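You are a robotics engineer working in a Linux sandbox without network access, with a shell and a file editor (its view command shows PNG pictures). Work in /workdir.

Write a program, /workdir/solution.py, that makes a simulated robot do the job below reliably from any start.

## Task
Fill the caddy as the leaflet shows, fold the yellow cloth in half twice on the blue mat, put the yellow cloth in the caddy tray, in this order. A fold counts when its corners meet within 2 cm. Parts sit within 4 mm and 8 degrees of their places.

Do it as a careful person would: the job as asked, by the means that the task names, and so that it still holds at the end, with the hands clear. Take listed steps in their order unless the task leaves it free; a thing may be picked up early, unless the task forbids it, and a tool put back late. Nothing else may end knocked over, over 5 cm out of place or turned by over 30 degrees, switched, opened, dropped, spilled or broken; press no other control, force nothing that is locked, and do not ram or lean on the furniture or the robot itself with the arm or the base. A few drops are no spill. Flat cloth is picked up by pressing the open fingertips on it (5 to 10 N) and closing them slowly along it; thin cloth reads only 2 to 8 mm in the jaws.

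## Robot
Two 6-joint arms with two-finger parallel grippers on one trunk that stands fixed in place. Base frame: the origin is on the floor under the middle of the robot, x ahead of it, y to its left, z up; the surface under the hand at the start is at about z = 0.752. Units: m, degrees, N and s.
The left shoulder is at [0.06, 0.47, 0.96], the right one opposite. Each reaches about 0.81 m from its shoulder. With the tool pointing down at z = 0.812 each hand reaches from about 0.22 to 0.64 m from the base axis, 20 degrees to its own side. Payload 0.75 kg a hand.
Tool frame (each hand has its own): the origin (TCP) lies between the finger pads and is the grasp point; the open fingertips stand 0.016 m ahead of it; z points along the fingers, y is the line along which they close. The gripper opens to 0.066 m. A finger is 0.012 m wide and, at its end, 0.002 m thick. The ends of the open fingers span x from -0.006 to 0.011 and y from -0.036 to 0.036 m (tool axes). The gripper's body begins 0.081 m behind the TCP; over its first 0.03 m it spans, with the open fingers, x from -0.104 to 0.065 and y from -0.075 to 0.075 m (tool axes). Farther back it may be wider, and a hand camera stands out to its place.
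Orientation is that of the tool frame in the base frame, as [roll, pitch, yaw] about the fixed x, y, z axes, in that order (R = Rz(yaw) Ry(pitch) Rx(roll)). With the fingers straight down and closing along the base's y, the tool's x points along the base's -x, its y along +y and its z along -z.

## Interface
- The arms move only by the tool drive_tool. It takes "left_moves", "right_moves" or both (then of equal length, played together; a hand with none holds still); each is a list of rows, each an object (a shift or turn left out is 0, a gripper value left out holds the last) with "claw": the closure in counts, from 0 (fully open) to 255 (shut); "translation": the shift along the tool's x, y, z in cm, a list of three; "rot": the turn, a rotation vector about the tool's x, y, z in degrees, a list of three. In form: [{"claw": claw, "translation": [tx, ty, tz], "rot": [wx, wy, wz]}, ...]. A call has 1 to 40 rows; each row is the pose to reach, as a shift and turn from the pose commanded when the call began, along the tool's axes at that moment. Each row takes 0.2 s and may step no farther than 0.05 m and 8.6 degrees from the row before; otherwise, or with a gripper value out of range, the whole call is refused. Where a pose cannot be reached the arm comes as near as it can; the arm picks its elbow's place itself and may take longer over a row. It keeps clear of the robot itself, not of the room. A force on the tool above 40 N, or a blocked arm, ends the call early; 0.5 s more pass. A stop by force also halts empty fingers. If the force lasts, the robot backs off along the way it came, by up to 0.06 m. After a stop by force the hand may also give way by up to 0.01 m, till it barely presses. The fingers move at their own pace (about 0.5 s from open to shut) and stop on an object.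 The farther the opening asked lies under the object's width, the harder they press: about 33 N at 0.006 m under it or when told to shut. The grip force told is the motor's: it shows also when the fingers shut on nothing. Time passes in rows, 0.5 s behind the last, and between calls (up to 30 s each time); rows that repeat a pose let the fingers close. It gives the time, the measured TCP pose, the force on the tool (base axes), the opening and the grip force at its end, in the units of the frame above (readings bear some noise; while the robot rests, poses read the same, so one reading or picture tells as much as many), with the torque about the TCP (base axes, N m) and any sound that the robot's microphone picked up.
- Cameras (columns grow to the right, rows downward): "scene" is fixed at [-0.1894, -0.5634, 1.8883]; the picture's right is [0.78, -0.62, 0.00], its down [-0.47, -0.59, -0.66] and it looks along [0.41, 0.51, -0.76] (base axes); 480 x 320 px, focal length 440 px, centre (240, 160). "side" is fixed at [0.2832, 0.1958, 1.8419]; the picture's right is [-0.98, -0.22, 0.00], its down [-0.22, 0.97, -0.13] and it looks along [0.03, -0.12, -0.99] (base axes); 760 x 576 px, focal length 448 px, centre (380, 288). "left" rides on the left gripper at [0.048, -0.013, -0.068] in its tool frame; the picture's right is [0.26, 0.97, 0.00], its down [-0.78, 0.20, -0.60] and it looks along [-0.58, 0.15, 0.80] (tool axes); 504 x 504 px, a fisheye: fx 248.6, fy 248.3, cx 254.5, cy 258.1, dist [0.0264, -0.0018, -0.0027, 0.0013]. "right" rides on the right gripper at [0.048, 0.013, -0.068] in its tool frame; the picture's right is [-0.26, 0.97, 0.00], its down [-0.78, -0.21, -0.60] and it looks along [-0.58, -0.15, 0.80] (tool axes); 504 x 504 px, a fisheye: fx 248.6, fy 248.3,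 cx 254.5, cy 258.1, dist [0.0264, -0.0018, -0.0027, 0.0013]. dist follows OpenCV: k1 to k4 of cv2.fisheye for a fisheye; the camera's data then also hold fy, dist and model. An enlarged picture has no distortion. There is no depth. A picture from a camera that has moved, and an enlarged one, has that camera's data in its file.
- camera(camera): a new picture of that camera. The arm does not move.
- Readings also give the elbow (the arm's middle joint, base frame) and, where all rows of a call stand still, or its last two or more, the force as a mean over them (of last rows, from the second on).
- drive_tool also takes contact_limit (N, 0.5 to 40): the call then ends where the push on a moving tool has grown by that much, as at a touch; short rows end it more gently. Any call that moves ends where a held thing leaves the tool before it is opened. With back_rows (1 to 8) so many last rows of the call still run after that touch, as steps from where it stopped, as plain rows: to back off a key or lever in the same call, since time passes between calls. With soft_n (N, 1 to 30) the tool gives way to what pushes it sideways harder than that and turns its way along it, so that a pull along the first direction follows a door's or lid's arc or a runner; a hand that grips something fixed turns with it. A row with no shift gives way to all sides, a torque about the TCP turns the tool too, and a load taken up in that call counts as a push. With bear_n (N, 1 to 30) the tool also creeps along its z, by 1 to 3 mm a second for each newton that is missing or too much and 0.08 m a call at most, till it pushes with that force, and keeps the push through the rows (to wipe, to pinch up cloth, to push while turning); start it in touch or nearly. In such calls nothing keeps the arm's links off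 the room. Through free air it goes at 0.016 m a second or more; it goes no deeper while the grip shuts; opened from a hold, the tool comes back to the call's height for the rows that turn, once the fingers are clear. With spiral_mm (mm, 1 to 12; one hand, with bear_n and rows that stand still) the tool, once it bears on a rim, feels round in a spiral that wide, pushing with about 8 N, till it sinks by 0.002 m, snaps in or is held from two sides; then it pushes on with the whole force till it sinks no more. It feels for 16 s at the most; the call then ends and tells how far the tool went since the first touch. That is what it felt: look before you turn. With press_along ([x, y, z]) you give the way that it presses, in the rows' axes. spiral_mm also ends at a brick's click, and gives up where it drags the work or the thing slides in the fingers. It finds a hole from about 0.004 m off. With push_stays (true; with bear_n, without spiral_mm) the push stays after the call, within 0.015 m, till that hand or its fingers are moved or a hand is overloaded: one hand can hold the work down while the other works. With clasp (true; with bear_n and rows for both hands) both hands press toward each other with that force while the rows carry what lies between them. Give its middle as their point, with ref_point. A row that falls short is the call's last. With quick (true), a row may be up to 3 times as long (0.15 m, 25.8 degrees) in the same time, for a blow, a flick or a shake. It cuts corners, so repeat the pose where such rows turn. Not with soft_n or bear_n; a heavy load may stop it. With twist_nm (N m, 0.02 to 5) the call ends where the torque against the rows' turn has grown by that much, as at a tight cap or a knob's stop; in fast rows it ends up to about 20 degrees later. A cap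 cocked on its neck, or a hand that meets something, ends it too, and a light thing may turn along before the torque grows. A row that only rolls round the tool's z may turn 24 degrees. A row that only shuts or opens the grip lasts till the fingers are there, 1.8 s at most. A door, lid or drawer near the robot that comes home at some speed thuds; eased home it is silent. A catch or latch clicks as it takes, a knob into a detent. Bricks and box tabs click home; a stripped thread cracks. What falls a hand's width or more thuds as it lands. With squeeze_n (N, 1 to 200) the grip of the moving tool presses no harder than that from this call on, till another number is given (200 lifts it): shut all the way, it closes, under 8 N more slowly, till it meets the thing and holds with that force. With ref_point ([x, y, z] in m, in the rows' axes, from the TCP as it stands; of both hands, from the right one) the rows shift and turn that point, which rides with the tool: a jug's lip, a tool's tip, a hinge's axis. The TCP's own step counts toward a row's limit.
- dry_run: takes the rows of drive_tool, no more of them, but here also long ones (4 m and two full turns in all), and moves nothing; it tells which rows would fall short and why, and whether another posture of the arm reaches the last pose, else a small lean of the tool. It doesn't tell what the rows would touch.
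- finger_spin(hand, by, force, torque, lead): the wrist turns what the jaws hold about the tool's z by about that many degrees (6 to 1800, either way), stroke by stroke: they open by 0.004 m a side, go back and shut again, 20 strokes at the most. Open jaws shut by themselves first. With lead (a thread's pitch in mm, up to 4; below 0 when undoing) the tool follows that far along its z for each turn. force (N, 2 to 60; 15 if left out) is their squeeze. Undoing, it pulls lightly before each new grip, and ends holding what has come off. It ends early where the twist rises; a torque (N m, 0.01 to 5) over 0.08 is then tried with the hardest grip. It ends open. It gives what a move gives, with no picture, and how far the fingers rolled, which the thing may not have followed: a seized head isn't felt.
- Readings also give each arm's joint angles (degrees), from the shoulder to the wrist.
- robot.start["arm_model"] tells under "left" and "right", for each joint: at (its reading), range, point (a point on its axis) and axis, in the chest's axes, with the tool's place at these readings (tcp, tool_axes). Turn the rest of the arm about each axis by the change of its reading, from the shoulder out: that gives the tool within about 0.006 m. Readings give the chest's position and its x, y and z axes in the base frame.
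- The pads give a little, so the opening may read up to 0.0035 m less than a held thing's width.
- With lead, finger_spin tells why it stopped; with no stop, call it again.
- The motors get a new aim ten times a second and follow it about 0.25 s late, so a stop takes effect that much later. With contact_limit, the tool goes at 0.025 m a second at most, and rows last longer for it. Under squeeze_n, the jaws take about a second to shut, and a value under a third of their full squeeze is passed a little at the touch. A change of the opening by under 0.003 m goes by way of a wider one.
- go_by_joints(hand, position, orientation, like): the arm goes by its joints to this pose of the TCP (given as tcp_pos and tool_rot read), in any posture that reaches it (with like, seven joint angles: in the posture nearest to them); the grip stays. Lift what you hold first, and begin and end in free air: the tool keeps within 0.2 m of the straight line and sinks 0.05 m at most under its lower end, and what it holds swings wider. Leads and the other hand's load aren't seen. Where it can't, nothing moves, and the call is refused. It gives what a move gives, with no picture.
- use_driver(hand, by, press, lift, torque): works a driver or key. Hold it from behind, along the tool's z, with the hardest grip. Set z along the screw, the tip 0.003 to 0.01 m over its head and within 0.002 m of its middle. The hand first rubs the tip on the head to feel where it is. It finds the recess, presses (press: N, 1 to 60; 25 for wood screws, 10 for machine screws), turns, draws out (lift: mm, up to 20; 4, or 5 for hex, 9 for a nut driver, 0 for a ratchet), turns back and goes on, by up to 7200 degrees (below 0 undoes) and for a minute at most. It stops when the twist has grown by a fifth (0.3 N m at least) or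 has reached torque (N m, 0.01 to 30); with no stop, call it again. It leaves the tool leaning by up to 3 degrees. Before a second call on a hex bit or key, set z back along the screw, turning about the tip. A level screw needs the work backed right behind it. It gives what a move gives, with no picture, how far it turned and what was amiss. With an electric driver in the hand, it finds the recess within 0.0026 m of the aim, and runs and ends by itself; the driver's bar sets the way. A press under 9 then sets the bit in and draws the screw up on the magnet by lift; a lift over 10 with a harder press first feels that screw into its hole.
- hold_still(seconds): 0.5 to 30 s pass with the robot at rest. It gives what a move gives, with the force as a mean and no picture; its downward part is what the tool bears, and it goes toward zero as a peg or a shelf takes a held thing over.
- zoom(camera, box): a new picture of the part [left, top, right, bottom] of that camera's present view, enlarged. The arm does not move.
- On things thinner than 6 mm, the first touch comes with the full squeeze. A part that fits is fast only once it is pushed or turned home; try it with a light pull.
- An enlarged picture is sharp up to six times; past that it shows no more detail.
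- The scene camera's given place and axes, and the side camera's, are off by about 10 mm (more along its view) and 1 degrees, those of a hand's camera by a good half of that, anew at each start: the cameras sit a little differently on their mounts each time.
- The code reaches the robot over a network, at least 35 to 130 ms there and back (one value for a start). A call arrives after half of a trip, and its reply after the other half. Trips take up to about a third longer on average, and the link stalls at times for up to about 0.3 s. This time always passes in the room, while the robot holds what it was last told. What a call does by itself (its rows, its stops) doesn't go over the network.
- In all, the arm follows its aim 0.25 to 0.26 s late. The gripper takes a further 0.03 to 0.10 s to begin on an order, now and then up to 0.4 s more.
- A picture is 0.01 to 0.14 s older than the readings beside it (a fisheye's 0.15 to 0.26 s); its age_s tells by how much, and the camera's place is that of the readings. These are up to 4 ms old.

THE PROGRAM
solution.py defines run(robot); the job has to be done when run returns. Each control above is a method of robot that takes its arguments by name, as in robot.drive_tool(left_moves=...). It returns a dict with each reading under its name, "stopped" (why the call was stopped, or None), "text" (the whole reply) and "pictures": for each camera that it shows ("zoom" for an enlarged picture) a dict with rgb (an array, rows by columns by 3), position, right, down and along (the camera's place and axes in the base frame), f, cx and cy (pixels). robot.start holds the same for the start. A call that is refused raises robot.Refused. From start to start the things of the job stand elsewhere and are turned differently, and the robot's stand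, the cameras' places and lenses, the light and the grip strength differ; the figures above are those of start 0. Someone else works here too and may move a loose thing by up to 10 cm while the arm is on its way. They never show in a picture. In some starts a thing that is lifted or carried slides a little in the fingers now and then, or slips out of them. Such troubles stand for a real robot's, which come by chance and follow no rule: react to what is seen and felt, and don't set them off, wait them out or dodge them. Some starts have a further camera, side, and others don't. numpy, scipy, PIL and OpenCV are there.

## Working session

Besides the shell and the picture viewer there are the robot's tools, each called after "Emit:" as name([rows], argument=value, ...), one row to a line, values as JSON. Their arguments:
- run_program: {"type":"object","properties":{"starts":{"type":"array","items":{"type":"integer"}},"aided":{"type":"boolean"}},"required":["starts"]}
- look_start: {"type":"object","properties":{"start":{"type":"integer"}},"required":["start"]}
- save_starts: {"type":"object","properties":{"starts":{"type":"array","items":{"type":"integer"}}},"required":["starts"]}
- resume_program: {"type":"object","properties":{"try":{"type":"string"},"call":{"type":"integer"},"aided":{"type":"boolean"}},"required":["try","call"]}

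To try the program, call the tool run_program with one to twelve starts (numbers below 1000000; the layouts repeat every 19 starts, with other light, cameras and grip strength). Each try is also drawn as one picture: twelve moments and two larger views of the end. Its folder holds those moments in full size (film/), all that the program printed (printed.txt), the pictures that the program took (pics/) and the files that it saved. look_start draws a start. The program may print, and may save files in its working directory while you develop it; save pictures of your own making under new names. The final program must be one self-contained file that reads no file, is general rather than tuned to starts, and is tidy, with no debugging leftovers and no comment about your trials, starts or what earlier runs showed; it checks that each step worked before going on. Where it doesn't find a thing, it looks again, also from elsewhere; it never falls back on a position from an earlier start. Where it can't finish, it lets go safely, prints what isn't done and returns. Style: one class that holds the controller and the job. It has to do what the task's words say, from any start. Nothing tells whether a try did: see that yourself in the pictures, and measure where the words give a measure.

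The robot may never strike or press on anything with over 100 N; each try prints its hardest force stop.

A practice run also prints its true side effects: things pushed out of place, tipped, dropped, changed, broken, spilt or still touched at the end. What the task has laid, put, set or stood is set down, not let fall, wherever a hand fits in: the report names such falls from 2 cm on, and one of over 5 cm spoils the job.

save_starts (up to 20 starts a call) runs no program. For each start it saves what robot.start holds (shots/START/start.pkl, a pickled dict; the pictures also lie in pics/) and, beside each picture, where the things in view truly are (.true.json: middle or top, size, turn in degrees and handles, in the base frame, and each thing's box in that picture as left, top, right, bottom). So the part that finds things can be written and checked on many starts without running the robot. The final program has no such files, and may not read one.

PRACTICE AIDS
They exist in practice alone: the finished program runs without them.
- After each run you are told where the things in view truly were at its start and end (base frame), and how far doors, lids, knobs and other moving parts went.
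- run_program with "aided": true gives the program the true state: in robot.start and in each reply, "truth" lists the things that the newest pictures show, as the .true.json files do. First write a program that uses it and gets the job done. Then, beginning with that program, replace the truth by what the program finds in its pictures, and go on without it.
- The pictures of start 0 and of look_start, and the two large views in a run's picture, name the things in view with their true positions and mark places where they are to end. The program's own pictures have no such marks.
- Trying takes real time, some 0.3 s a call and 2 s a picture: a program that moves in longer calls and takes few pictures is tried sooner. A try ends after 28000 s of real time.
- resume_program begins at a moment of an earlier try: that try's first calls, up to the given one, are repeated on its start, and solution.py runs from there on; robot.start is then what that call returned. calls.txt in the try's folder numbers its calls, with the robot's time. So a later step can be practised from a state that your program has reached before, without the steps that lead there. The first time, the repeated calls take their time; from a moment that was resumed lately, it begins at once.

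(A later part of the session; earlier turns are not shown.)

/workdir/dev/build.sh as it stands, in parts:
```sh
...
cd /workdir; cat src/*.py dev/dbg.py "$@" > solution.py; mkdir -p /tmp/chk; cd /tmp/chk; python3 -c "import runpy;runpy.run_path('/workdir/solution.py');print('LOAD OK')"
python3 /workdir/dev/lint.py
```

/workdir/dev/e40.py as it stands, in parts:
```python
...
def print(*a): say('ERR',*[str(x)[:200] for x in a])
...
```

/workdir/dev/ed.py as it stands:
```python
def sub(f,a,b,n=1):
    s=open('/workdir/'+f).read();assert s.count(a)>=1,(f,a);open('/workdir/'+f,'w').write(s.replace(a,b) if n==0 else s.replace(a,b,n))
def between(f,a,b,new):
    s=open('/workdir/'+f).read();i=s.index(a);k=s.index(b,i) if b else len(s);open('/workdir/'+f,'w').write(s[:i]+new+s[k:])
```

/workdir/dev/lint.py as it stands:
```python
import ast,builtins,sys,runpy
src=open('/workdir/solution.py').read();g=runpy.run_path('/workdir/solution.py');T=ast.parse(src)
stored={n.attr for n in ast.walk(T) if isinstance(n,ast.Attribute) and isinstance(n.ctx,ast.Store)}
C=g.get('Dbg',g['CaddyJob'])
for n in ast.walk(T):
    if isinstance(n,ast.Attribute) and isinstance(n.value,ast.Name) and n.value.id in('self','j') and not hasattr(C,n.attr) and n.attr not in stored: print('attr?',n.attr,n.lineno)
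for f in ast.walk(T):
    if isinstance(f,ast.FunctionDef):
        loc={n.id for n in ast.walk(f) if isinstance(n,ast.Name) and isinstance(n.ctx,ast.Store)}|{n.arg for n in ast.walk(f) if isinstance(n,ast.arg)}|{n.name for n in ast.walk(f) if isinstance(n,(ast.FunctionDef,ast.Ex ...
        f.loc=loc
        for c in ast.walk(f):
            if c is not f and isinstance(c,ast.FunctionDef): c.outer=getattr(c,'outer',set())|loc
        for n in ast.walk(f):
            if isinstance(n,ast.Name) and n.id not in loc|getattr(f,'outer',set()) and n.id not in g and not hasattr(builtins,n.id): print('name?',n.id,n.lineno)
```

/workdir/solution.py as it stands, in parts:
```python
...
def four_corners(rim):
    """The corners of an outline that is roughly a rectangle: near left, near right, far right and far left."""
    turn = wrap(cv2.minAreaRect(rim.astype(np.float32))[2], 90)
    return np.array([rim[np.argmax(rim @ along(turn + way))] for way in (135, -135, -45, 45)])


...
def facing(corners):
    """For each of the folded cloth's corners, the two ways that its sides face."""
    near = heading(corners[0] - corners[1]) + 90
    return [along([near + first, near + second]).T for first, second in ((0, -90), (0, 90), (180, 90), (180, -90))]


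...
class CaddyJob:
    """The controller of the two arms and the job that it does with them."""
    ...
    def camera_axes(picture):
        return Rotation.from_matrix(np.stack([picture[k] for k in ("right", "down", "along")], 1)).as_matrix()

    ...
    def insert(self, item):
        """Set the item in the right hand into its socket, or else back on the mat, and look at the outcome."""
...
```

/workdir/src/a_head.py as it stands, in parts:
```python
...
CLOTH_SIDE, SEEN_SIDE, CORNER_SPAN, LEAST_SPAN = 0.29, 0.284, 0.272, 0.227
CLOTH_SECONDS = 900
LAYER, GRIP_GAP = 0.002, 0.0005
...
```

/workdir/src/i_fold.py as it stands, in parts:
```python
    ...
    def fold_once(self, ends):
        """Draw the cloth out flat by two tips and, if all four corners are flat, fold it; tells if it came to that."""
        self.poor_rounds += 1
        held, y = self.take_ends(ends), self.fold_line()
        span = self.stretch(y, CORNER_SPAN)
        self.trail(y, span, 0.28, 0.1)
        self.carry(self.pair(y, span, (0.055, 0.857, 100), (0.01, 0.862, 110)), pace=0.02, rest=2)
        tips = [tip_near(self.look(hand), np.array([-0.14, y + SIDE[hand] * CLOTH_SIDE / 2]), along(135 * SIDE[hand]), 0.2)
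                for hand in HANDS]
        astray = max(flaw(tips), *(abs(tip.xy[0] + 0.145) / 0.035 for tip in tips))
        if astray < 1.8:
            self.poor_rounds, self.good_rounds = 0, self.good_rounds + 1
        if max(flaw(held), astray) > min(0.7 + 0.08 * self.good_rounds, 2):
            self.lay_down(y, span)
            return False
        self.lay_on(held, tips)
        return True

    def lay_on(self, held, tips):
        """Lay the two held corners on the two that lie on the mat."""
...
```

View /tmp/m2.png

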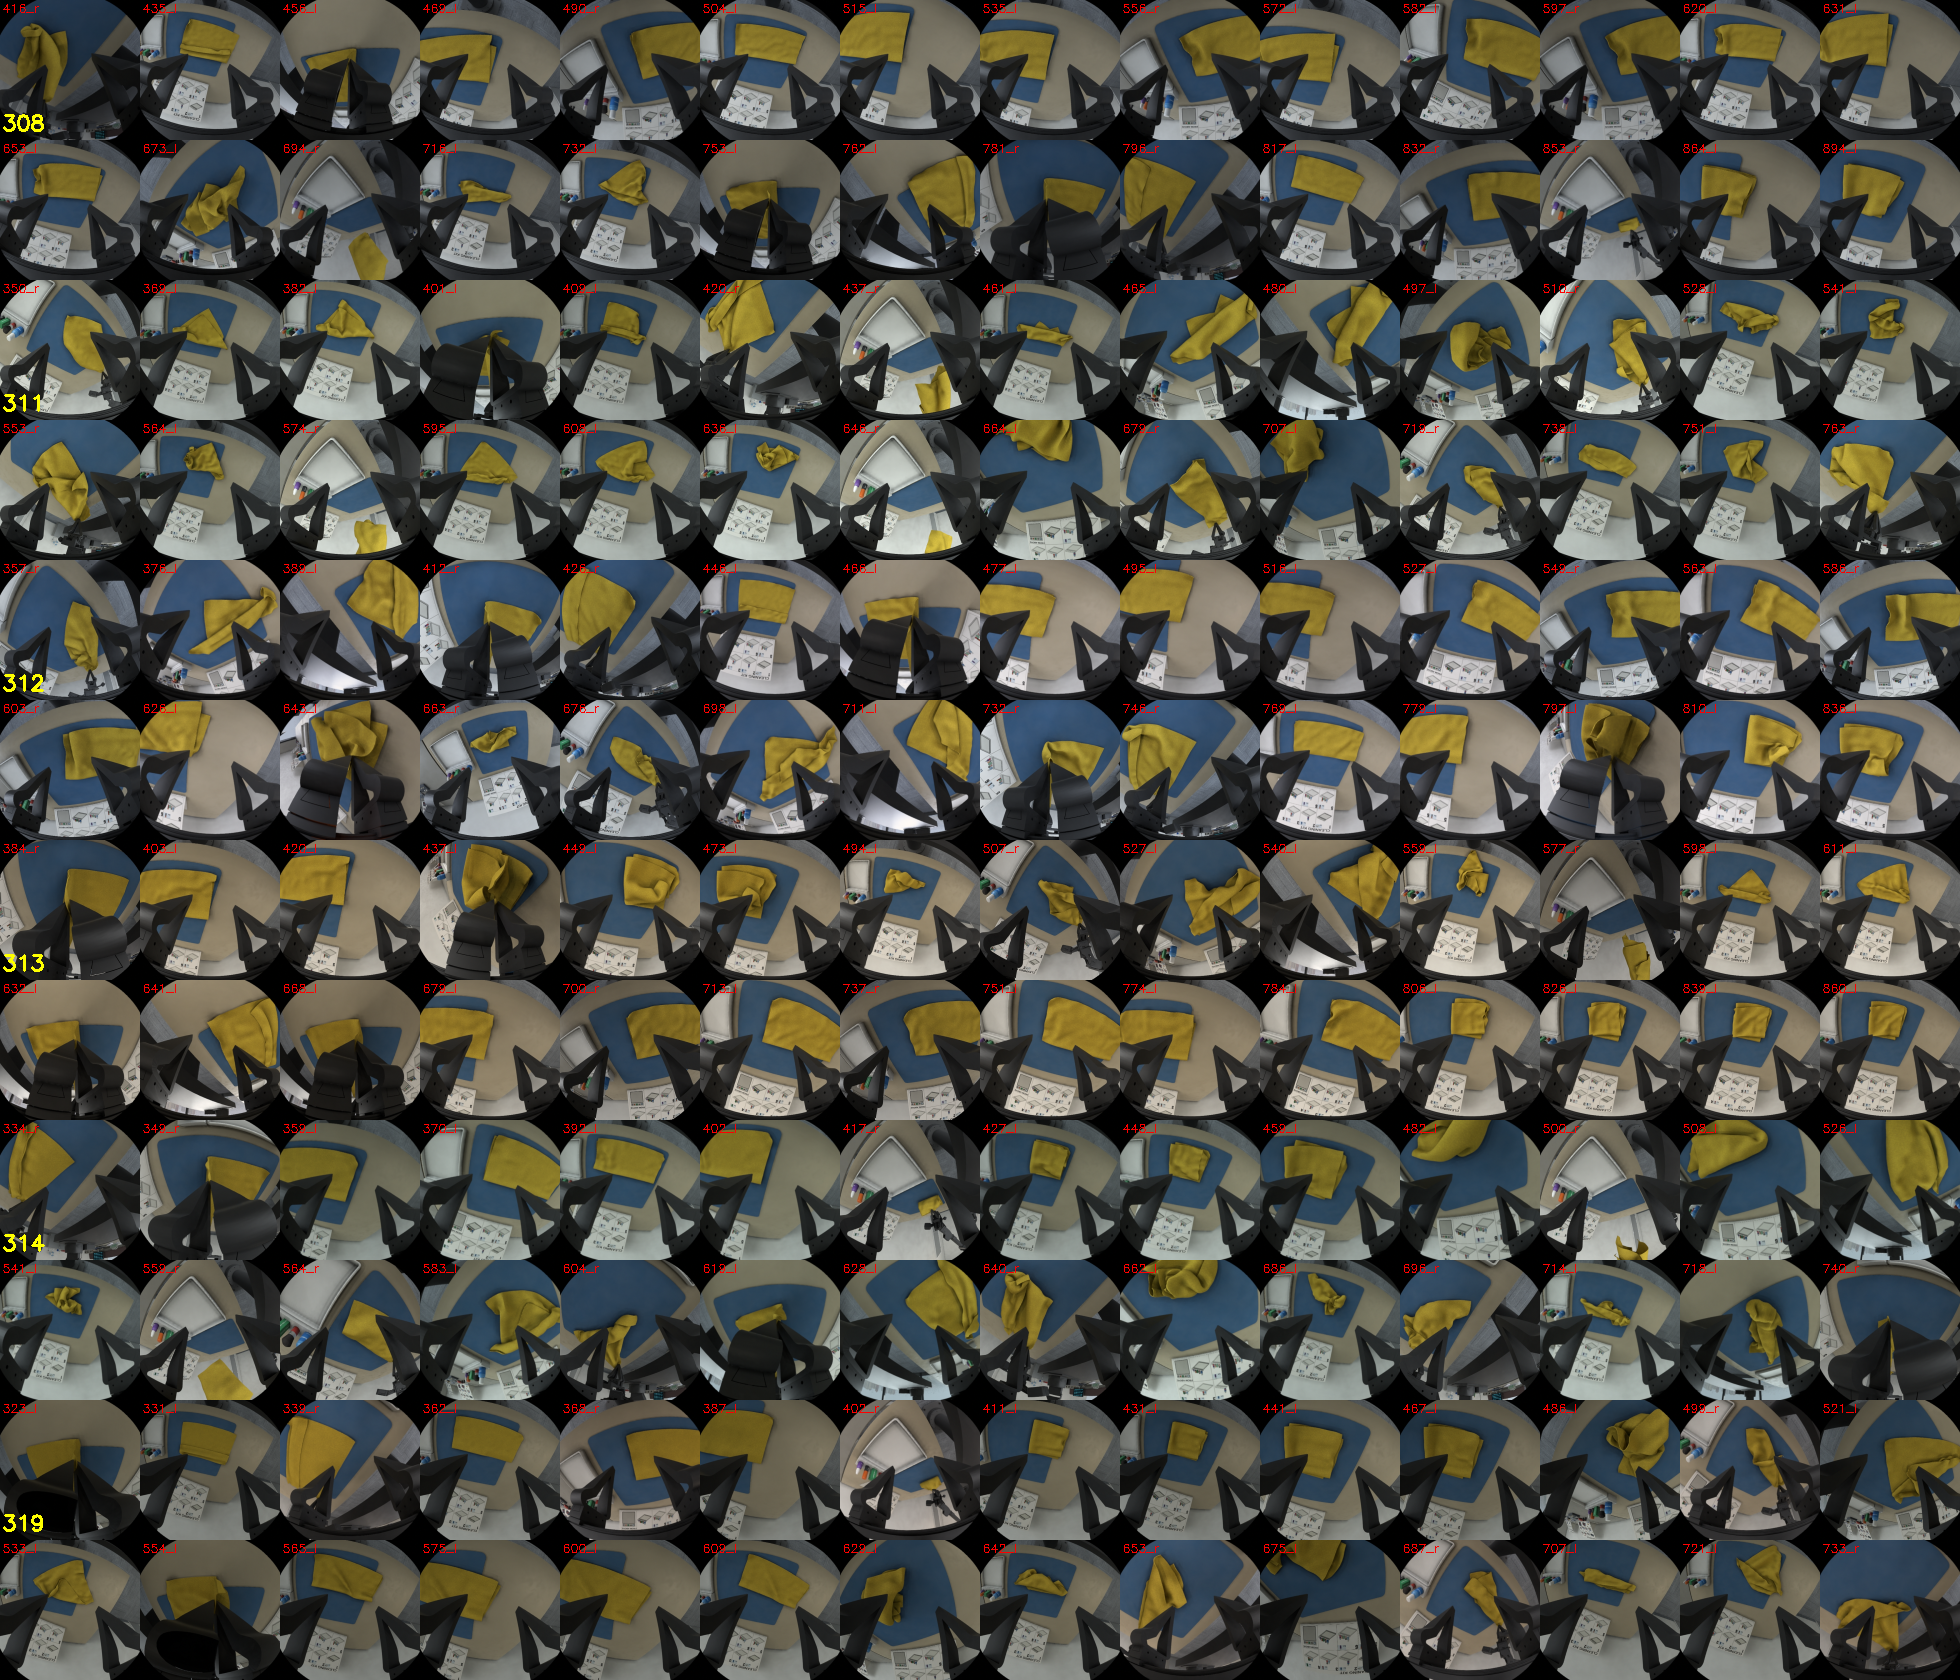

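```bash
cd /workdir; sed -n '/    def snap/,/    def look(/p;/def place_eye/,/^$/p' solution.py | head -70; sed -n '/^def tip_near/,/^$/p;/^def facing/,/^$/p;/^def ground/,/^$/p;/^def cloth_outline/,/^$/p;/^def four_corners/,/^$/p' solution.py; for s in 318 315; do ls runs/051_start$s/pics | tail -10 | tr '\n' ' '; done
```

```text
    def snap(self, camera, box=None):
        if box is None:
            picture = dict(self.robot.camera(camera=camera)["pictures"][camera])
        else:
            picture = dict(self.robot.zoom(camera=camera, box=[int(round(b)) for b in box])["pictures"]["zoom"])
        picture.update(image=cv2.GaussianBlur(picture["rgb"].astype(np.float32), (0, 0), 0.8), camera=camera,
                       eye=np.array(picture["position"]), axes=self.camera_axes(picture))
        if camera in HANDS:
            arm = self.arm[camera]
            axes = picture["axes"] @ arm.eye_axes.T
            self.note(camera, picture["eye"] - axes @ arm.eye_read, axes, arm.q)
            picture["image"] *= arm.gain
            picture.update(gap=self.gap(camera), labels=colour_labels(picture["image"]))
            self.place_eye(picture, *self.pose(camera))
        return picture

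    def place_eye(self, picture, position, axes):
    def place_eye(self, picture, position, axes):
        arm = self.arm[picture["camera"]]
        arm = self.arm[picture["camera"]]
        picture.update(eye=position + axes @ arm.eye, axes=axes @ arm.eye_axes, tool=(position, axes))
        picture.update(eye=position + axes @ arm.eye, axes=axes @ arm.eye_axes, tool=(position, axes))


    def look(self, hand, box=None):
def cloth_outline(picture, z=MAT_TOP + 0.002):
    """Where the cloth's outline in a hand's picture lies, taken to be at one height; the fingers' outline is left out."""
    pixels, normals = outline(sum(blobs(cloth_mask(picture["image"]), 200), np.zeros(picture["rgb"].shape[:2])))
    rim, beyond = on_plane(picture, pixels, z), on_plane(picture, pixels + 6 * normals, z)
    free = clear_of_fingers(picture, np.c_[beyond, np.full(len(beyond), z)])
    return rim[free & (rim[:, 0] < 0.27) & (np.abs(rim) < 0.6).all(1)]

def tip_near(picture, xy, away, radius=0.07):
    """The cloth's farthest tip in some direction round a place: where it is, the way into the cloth, and its angle."""
    rim = cloth_outline(picture)
    rim = rim[np.linalg.norm(rim - xy, axis=1) < radius]
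    if not len(rim):
        raise RuntimeError("the cloth is not where it was")
    tip, around = rim[np.argmax(rim @ away)], disc(0.035)
    covered = on_cloth(picture, tip + around)
    return SimpleNamespace(xy=tip, inward=unit(around[covered].sum(0)), angle=360 * covered.mean())

def four_corners(rim):
    """The corners of an outline that is roughly a rectangle: near left, near right, far right and far left."""
    turn = wrap(cv2.minAreaRect(rim.astype(np.float32))[2], 90)
    return np.array([rim[np.argmax(rim @ along(turn + way))] for way in (135, -135, -45, 45)])

def facing(corners):
    """For each of the folded cloth's corners, the two ways that its sides face."""
    near = heading(corners[0] - corners[1]) + 90
    return [along([near + first, near + second]).T for first, second in ((0, -90), (0, 90), (180, 90), (180, -90))]

def ground(xy, caddy=None):
    """The height of what a thing rests on at a place."""
    if caddy is not None:
        local = (xy[:2] - caddy[0][:2]) @ caddy[1][:2, :2]
        if (np.abs(local) < CADDY_HALF).all():
            return BAR_TOP if local[0] > BAR_FRONT else SOCKET_FLOOR
    return MAT_TOP if np.abs(xy[:2]).max() < MAT_HALF else TABLE_TOP

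474_zoom.json 474_zoom.png 481_right.json 481_right.png 482_zoom.json 482_zoom.png 484_right.json 484_right.png 485_zoom.json 485_zoom.png 709_zoom.json 709_zoom.png 716_right.json 716_right.png 717_zoom.json 717_zoom.png 719_right.json 719_right.png 720_zoom.json 720_zoom.png 
```

```bash
cd /workdir; cat > /tmp/t.py <<'EOF'
import runpy,glob,json,cv2,numpy as np
from types import SimpleNamespace
g=runpy.run_path('/workdir/solution.py');globals().update({k:v for k,v in g.items() if not k.startswith('__')})
G=g['layer_corners'].__globals__
G['clear_of_fingers']=lambda p,x:np.ones(len(x),bool)
def load(p,shift):
    j=json.load(open(p[:-3]+'json'));rgb=cv2.imread(p)[:,:,::-1].copy()
    pic=dict(j,rgb=rgb,image=cv2.GaussianBlur(rgb.astype(np.float32),(0,0),0.8),eye=np.array(j['position'])-shift,camera='right')
    pic['axes']=CaddyJob.camera_axes(pic);return pic
for s in (309,310,315,316,317,318):
    Z=sorted(glob.glob(f'runs/051_start{s}/pics/*zoom.png'))
    shift=np.array([0.47,0.04,0])
    ov=load(Z[-1],shift);rim=G['cloth_outline'](ov);c=four_corners(rim);outs=facing(c)[0]
    out=[]
    for p in Z[-4:-1]:
        pic=load(p,shift)
        try:
            k=G['tip_near'](pic,c[0],outs.sum(0),0.05).xy
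            o,t,a=G['layer_corners'](pic,k,outs,0.762)
            out.append((p[-12:-9],(1000*outs@(o-t)).round(0),round(1000*np.linalg.norm(o-t),1),round(1000*a,1)))
        except Exception as e: out.append((p[-12:-9],str(e)[:30]))
    print(s,out)
EOF
timeout 100 python3 /tmp/t.py
```

```text
309 [('728', 'the cloth is not where it was'), ('751', array([-4., 19.]), np.float64(19.8), np.float64(2.2)), ('759', array([-6., 15.]), np.float64(16.0), np.float64(3.6))]
310 [('467', 'the cloth is not where it was'), ('493', array([ 0., 18.]), np.float64(18.2), np.float64(0.8)), ('502', array([ 1., 14.]), np.float64(14.1), np.float64(0.2))]
315 [('687', 'the cloth is not where it was'), ('709', array([-2., 16.]), np.float64(16.5), np.float64(1.0)), ('717', array([ 0., 14.]), np.float64(13.6), np.float64(0.8))]
316 [('554', 'the cloth is not where it was'), ('578', array([ 2., 15.]), np.float64(15.2), np.float64(1.0)), ('586', array([6., 7.]), np.float64(9.1), np.float64(0.4))]
317 [('506', 'the cloth is not where it was'), ('531', array([ 3., 15.]), np.float64(15.4), np.float64(6.0)), ('540', array([2., 8.]), np.float64(8.6), np.float64(5.8))]
318 [('452', array([3., 8.]), np.float64(8.6), np.float64(0.8)), ('474', array([-1., 19.]), np.float64(18.8), np.float64(1.2)), ('482', array([-1., 15.]), np.float64(14.6), np.float64(1.2))]
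```

```bash
cd /workdir; cat >> /tmp/t.py <<'EOF'
print()
def prof(picture,corner,outs,z):
    sides = [G['layer_edges'](picture, corner, outs[k], -outs[1 - k], z) for k in range(2)]
    def edge(layer, k, distance):
        way, edges = sides[k]
        return np.median(edges[layer, np.abs(way - np.clip(distance - offsets[layer, 1 - k], 0, 0.06)) < 0.011])
    offsets = np.full((2, 2), -0.015)
    for _, layer, k in np.ndindex(3, 2, 2):
        offsets[layer, k] = edge(layer, k, 0.013)
    far=np.array([[edge(l,k,0.04) for k in range(2)] for l in range(2)])
    return (1000*(offsets[0]-offsets[1])).round(0),(1000*(far[0]-far[1])).round(0),(1000*(far[0]-offsets[0])).round(0), round(1000*np.linalg.norm(np.maximum(offsets[0]-offsets[1],far[0]-far[1])),1)
for r,s,t in [(51,309,19),(51,310,23),(51,315,15),(51,316,16),(51,317,27),(51,318,29),(50,300,15),(50,301,10),(50,305,19),(50,306,13),(50,296,27),(50,307,23)]:
    Z=sorted(glob.glob(f'runs/0{r}_start{s}/pics/*zoom.png'))
    try:
        ov=load(Z[-1],shift);rim=G['cloth_outline'](ov);c=four_corners(rim);outs=facing(c)[0]
        pic=load(Z[-2],shift);k=G['tip_near'](pic,c[0],outs.sum(0),0.05).xy
        print(s,t,*prof(pic,k,outs,0.762))
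    except Exception as e: print(s,repr(e))
EOF
timeout 100 python3 /tmp/t.py | tail -12; sed -n '/^def layer_edges/,/^def /p' solution.py
```

```text
309 19 [-6. 15.] [ 1. 19.] [6. 1.] 19.2
310 23 [ 1. 14.] [ 2. 12.] [ 0. -2.] 14.1
315 15 [ 0. 14.] [ 0. 13.] [ 0. -2.] 13.6
316 16 [6. 7.] [5. 7.] [-0. -0.] 9.3
317 27 [2. 8.] [1. 7.] [ 5. -2.] 8.6
318 29 [-1. 15.] [ 9. 14.] [10. -1.] 17.3
300 15 [ 0. 14.] [0. 2.] [  0. -27.] 14.2
301 ValueError('attempt to get argmax of an empty sequence')
305 19 [1. 7.] [1. 7.] [-0.  2.] 7.2
306 13 [0. 1.] [0. 1.] [  0. -17.] 1.2
296 27 [0. 4.] [1. 4.] [2. 2.] 4.3
307 ValueError('attempt to get argmax of an empty sequence')
def layer_edges(picture, corner, out, back, z):
    """Along one side of the folded cloth: distances from a corner, and how far out the outline and the top layer's edge lie there."""
    way, across = np.arange(-0.01, 0.07, 0.0005), np.arange(-0.0498, 0.025, 0.0004)
    xy = corner + way[:, None, None] * back + across[:, None] * out
    image = sample(picture["image"], project(picture, np.dstack([xy, np.full(xy.shape[:2], z)])))
    cloth, light = cloth_mask(image), ndimage.gaussian_filter(np.log(image[..., :2].sum(2) + 5), (2.5, 0.5))
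    fall = np.roll(light, 2, 1) - np.roll(light, -2, 1)
    shadow = (fall > 0.11) & (fall >= np.roll(fall, -1, 1)) & np.roll(cloth, 7, 1) & np.roll(cloth, 1, 1) & (across > across[8])
    rim = np.where(cloth.any(1), len(across) - 1 - np.argmax(cloth[:, ::-1], 1), 0)
    return way, across[[rim, np.minimum(np.where(shadow.any(1), np.argmax(shadow, 1), rim), rim)]]


def layer_corners(picture, corner, outs, z):
```

```bash
cd /workdir; cat > /tmp/e2.py <<'EOF'
import sys; sys.path.insert(0,'/workdir/dev')
from ed import *
sub('src/a_head.py',"CLOTH_SECONDS = 900","CLOTH_SECONDS = 3600")
sub('src/i_fold.py',"        self.lay_on(held, tips)\n        return True\n","        self.lay_on(held, tips)\n        self.good_rounds = 0\n        return True\n")
EOF
python3 /tmp/e2.py; cat src/*.py > solution.py; diff old/v14/solution.py solution.py; cmp old/v14/solution.py runs/051_start308/solution.py && echo "v14 is the file that ran"; python3 dev/lint.py; grep -n "attempt\|balked" solution.py; grep -n -i "truth\|open(\|imwrite\|pickle\|trial\|debug\|earlier" solution.py; python3 - <<'EOF'
import ast,re
s=open('/workdir/solution.py').read();T=ast.parse(s)
names=[n.name for n in ast.walk(T) if isinstance(n,ast.FunctionDef)]+[t.id for n in T.body if isinstance(n,ast.Assign) for x in n.targets for t in ast.walk(x) if isinstance(t,ast.Name)]
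print('unused:',[n for n in names if len(re.findall(r'\b'+n+r'\b',s))<2], 'classes:',[n.name for n in T.body if isinstance(n,ast.ClassDef)])
EOF
W=1 timeout 100 python3 dev/mock2.py 2>&1 | grep -o "ok f [0-9]*\|Error.*\|Traceback"
```

```text
23c23
< CLOTH_SECONDS = 900
---
> CLOTH_SECONDS = 3600
1697a1698
>         self.good_rounds = 0
v14 is the file that ran
601:        self.seen, self.placed, self.balked, self.caddy, self.grasp = {}, [], [], None, None
1204:                or any(np.linalg.norm(wrist - spot) < 0.02 for spot in self.balked)):
1301:            self.balked.append(hold[0] - WRIST_BEHIND * hold[1][:, 2])
1450:        hand, self.balked = "left", []
1551:    def take_any_tip(self, picture, rim, attempt):
1552:        """Take the cloth into the left hand by a tip that is sharp and near, another one at each attempt."""
1560:        return any(self.take_tip("left", *tips[(attempt + k) % len(tips)][1:]) for k in range(min(len(tips), 2)))
1562:    def fetch(self, picture, rim, attempt):
1568:        for xy in sorted(spots, key=lambda spot: self.reach(hand, spot))[attempt % 3::3][:6]:
1626:    def spread(self, picture, rim, attempt):
1629:        if not self.take_any_tip(picture, rim, attempt):
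1630:            return self.fetch(picture, rim, attempt)
1657:    def near_ends(self, picture, rim, attempt):
1669:        return self.spread(picture, rim, attempt)
1863:    def next_cloth_step(self, attempt):
1867:            ends = self.near_ends(picture, rim, attempt)
1878:            self.fetch(picture, rim, attempt)
1889:        end, attempt = self.now["time_s"] + CLOTH_SECONDS, 0
1892:                if self.next_cloth_step(attempt):
1898:            attempt += 1
unused: ['__init__'] classes: ['CaddyJob']
ok f 467
ok f 438
ok f 471
ok f 449
ok f 435
```

```bash
cd /workdir; cat runs/051_start312/printed.txt | tail -5; grep -n -i "stop\|force" runs/051_start312/calls.txt | head -5; head -3 runs/051_start312/calls.txt; python3 - <<'EOF'
import cv2,glob,numpy as np
rows=[]
for s in (309,316):
    F=sorted(glob.glob(f'/workdir/runs/051_start{s}/film/*.png'))
    ims=[cv2.resize(cv2.imread(f),(320,214),interpolation=cv2.INTER_AREA) for f in F]
    for im,f in zip(ims,F): cv2.putText(im,f'{s} '+f.split('/')[-1][:-4],(4,16),0,0.5,(0,0,255),1)
    rows+=[np.hstack(ims[:6]),np.hstack(ims[6:12])]
cv2.imwrite('/tmp/m3.png',np.vstack(rows))
EOF
```

```text
the cloth does not lie folded twice in the tray; not done: folding the cloth and putting it in the tray
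1 3.0 s drive_tool
2 3.1 s camera
3 6.8 s drive_tool
```

View /tmp/m3.png

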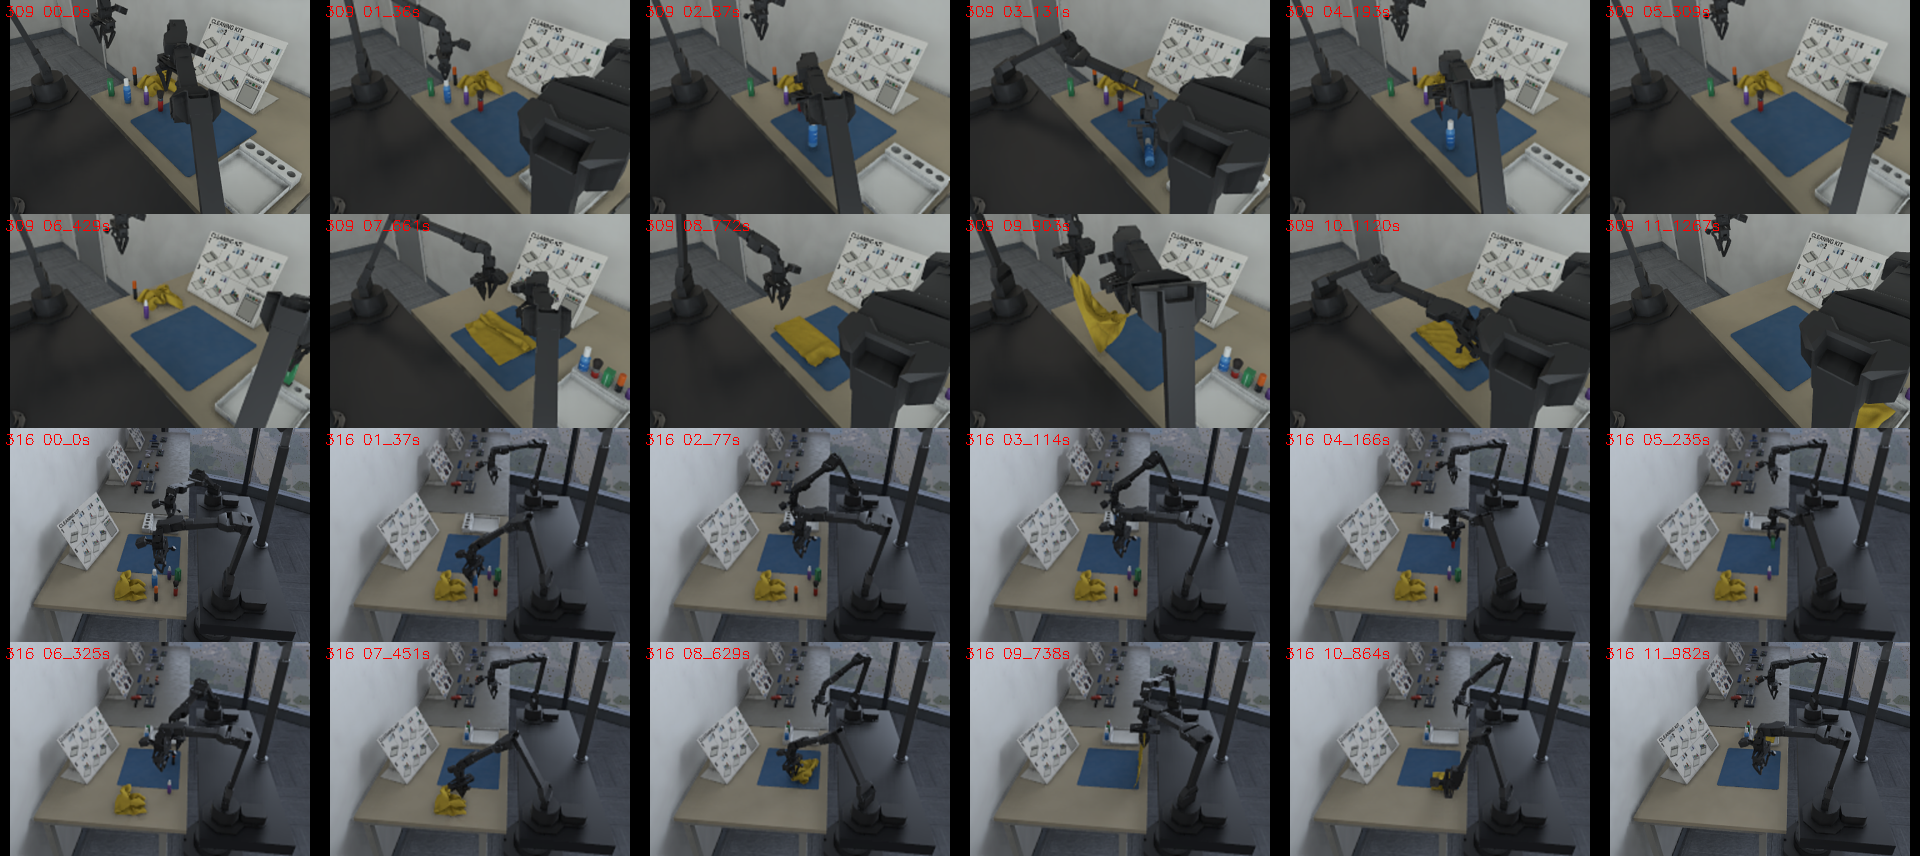

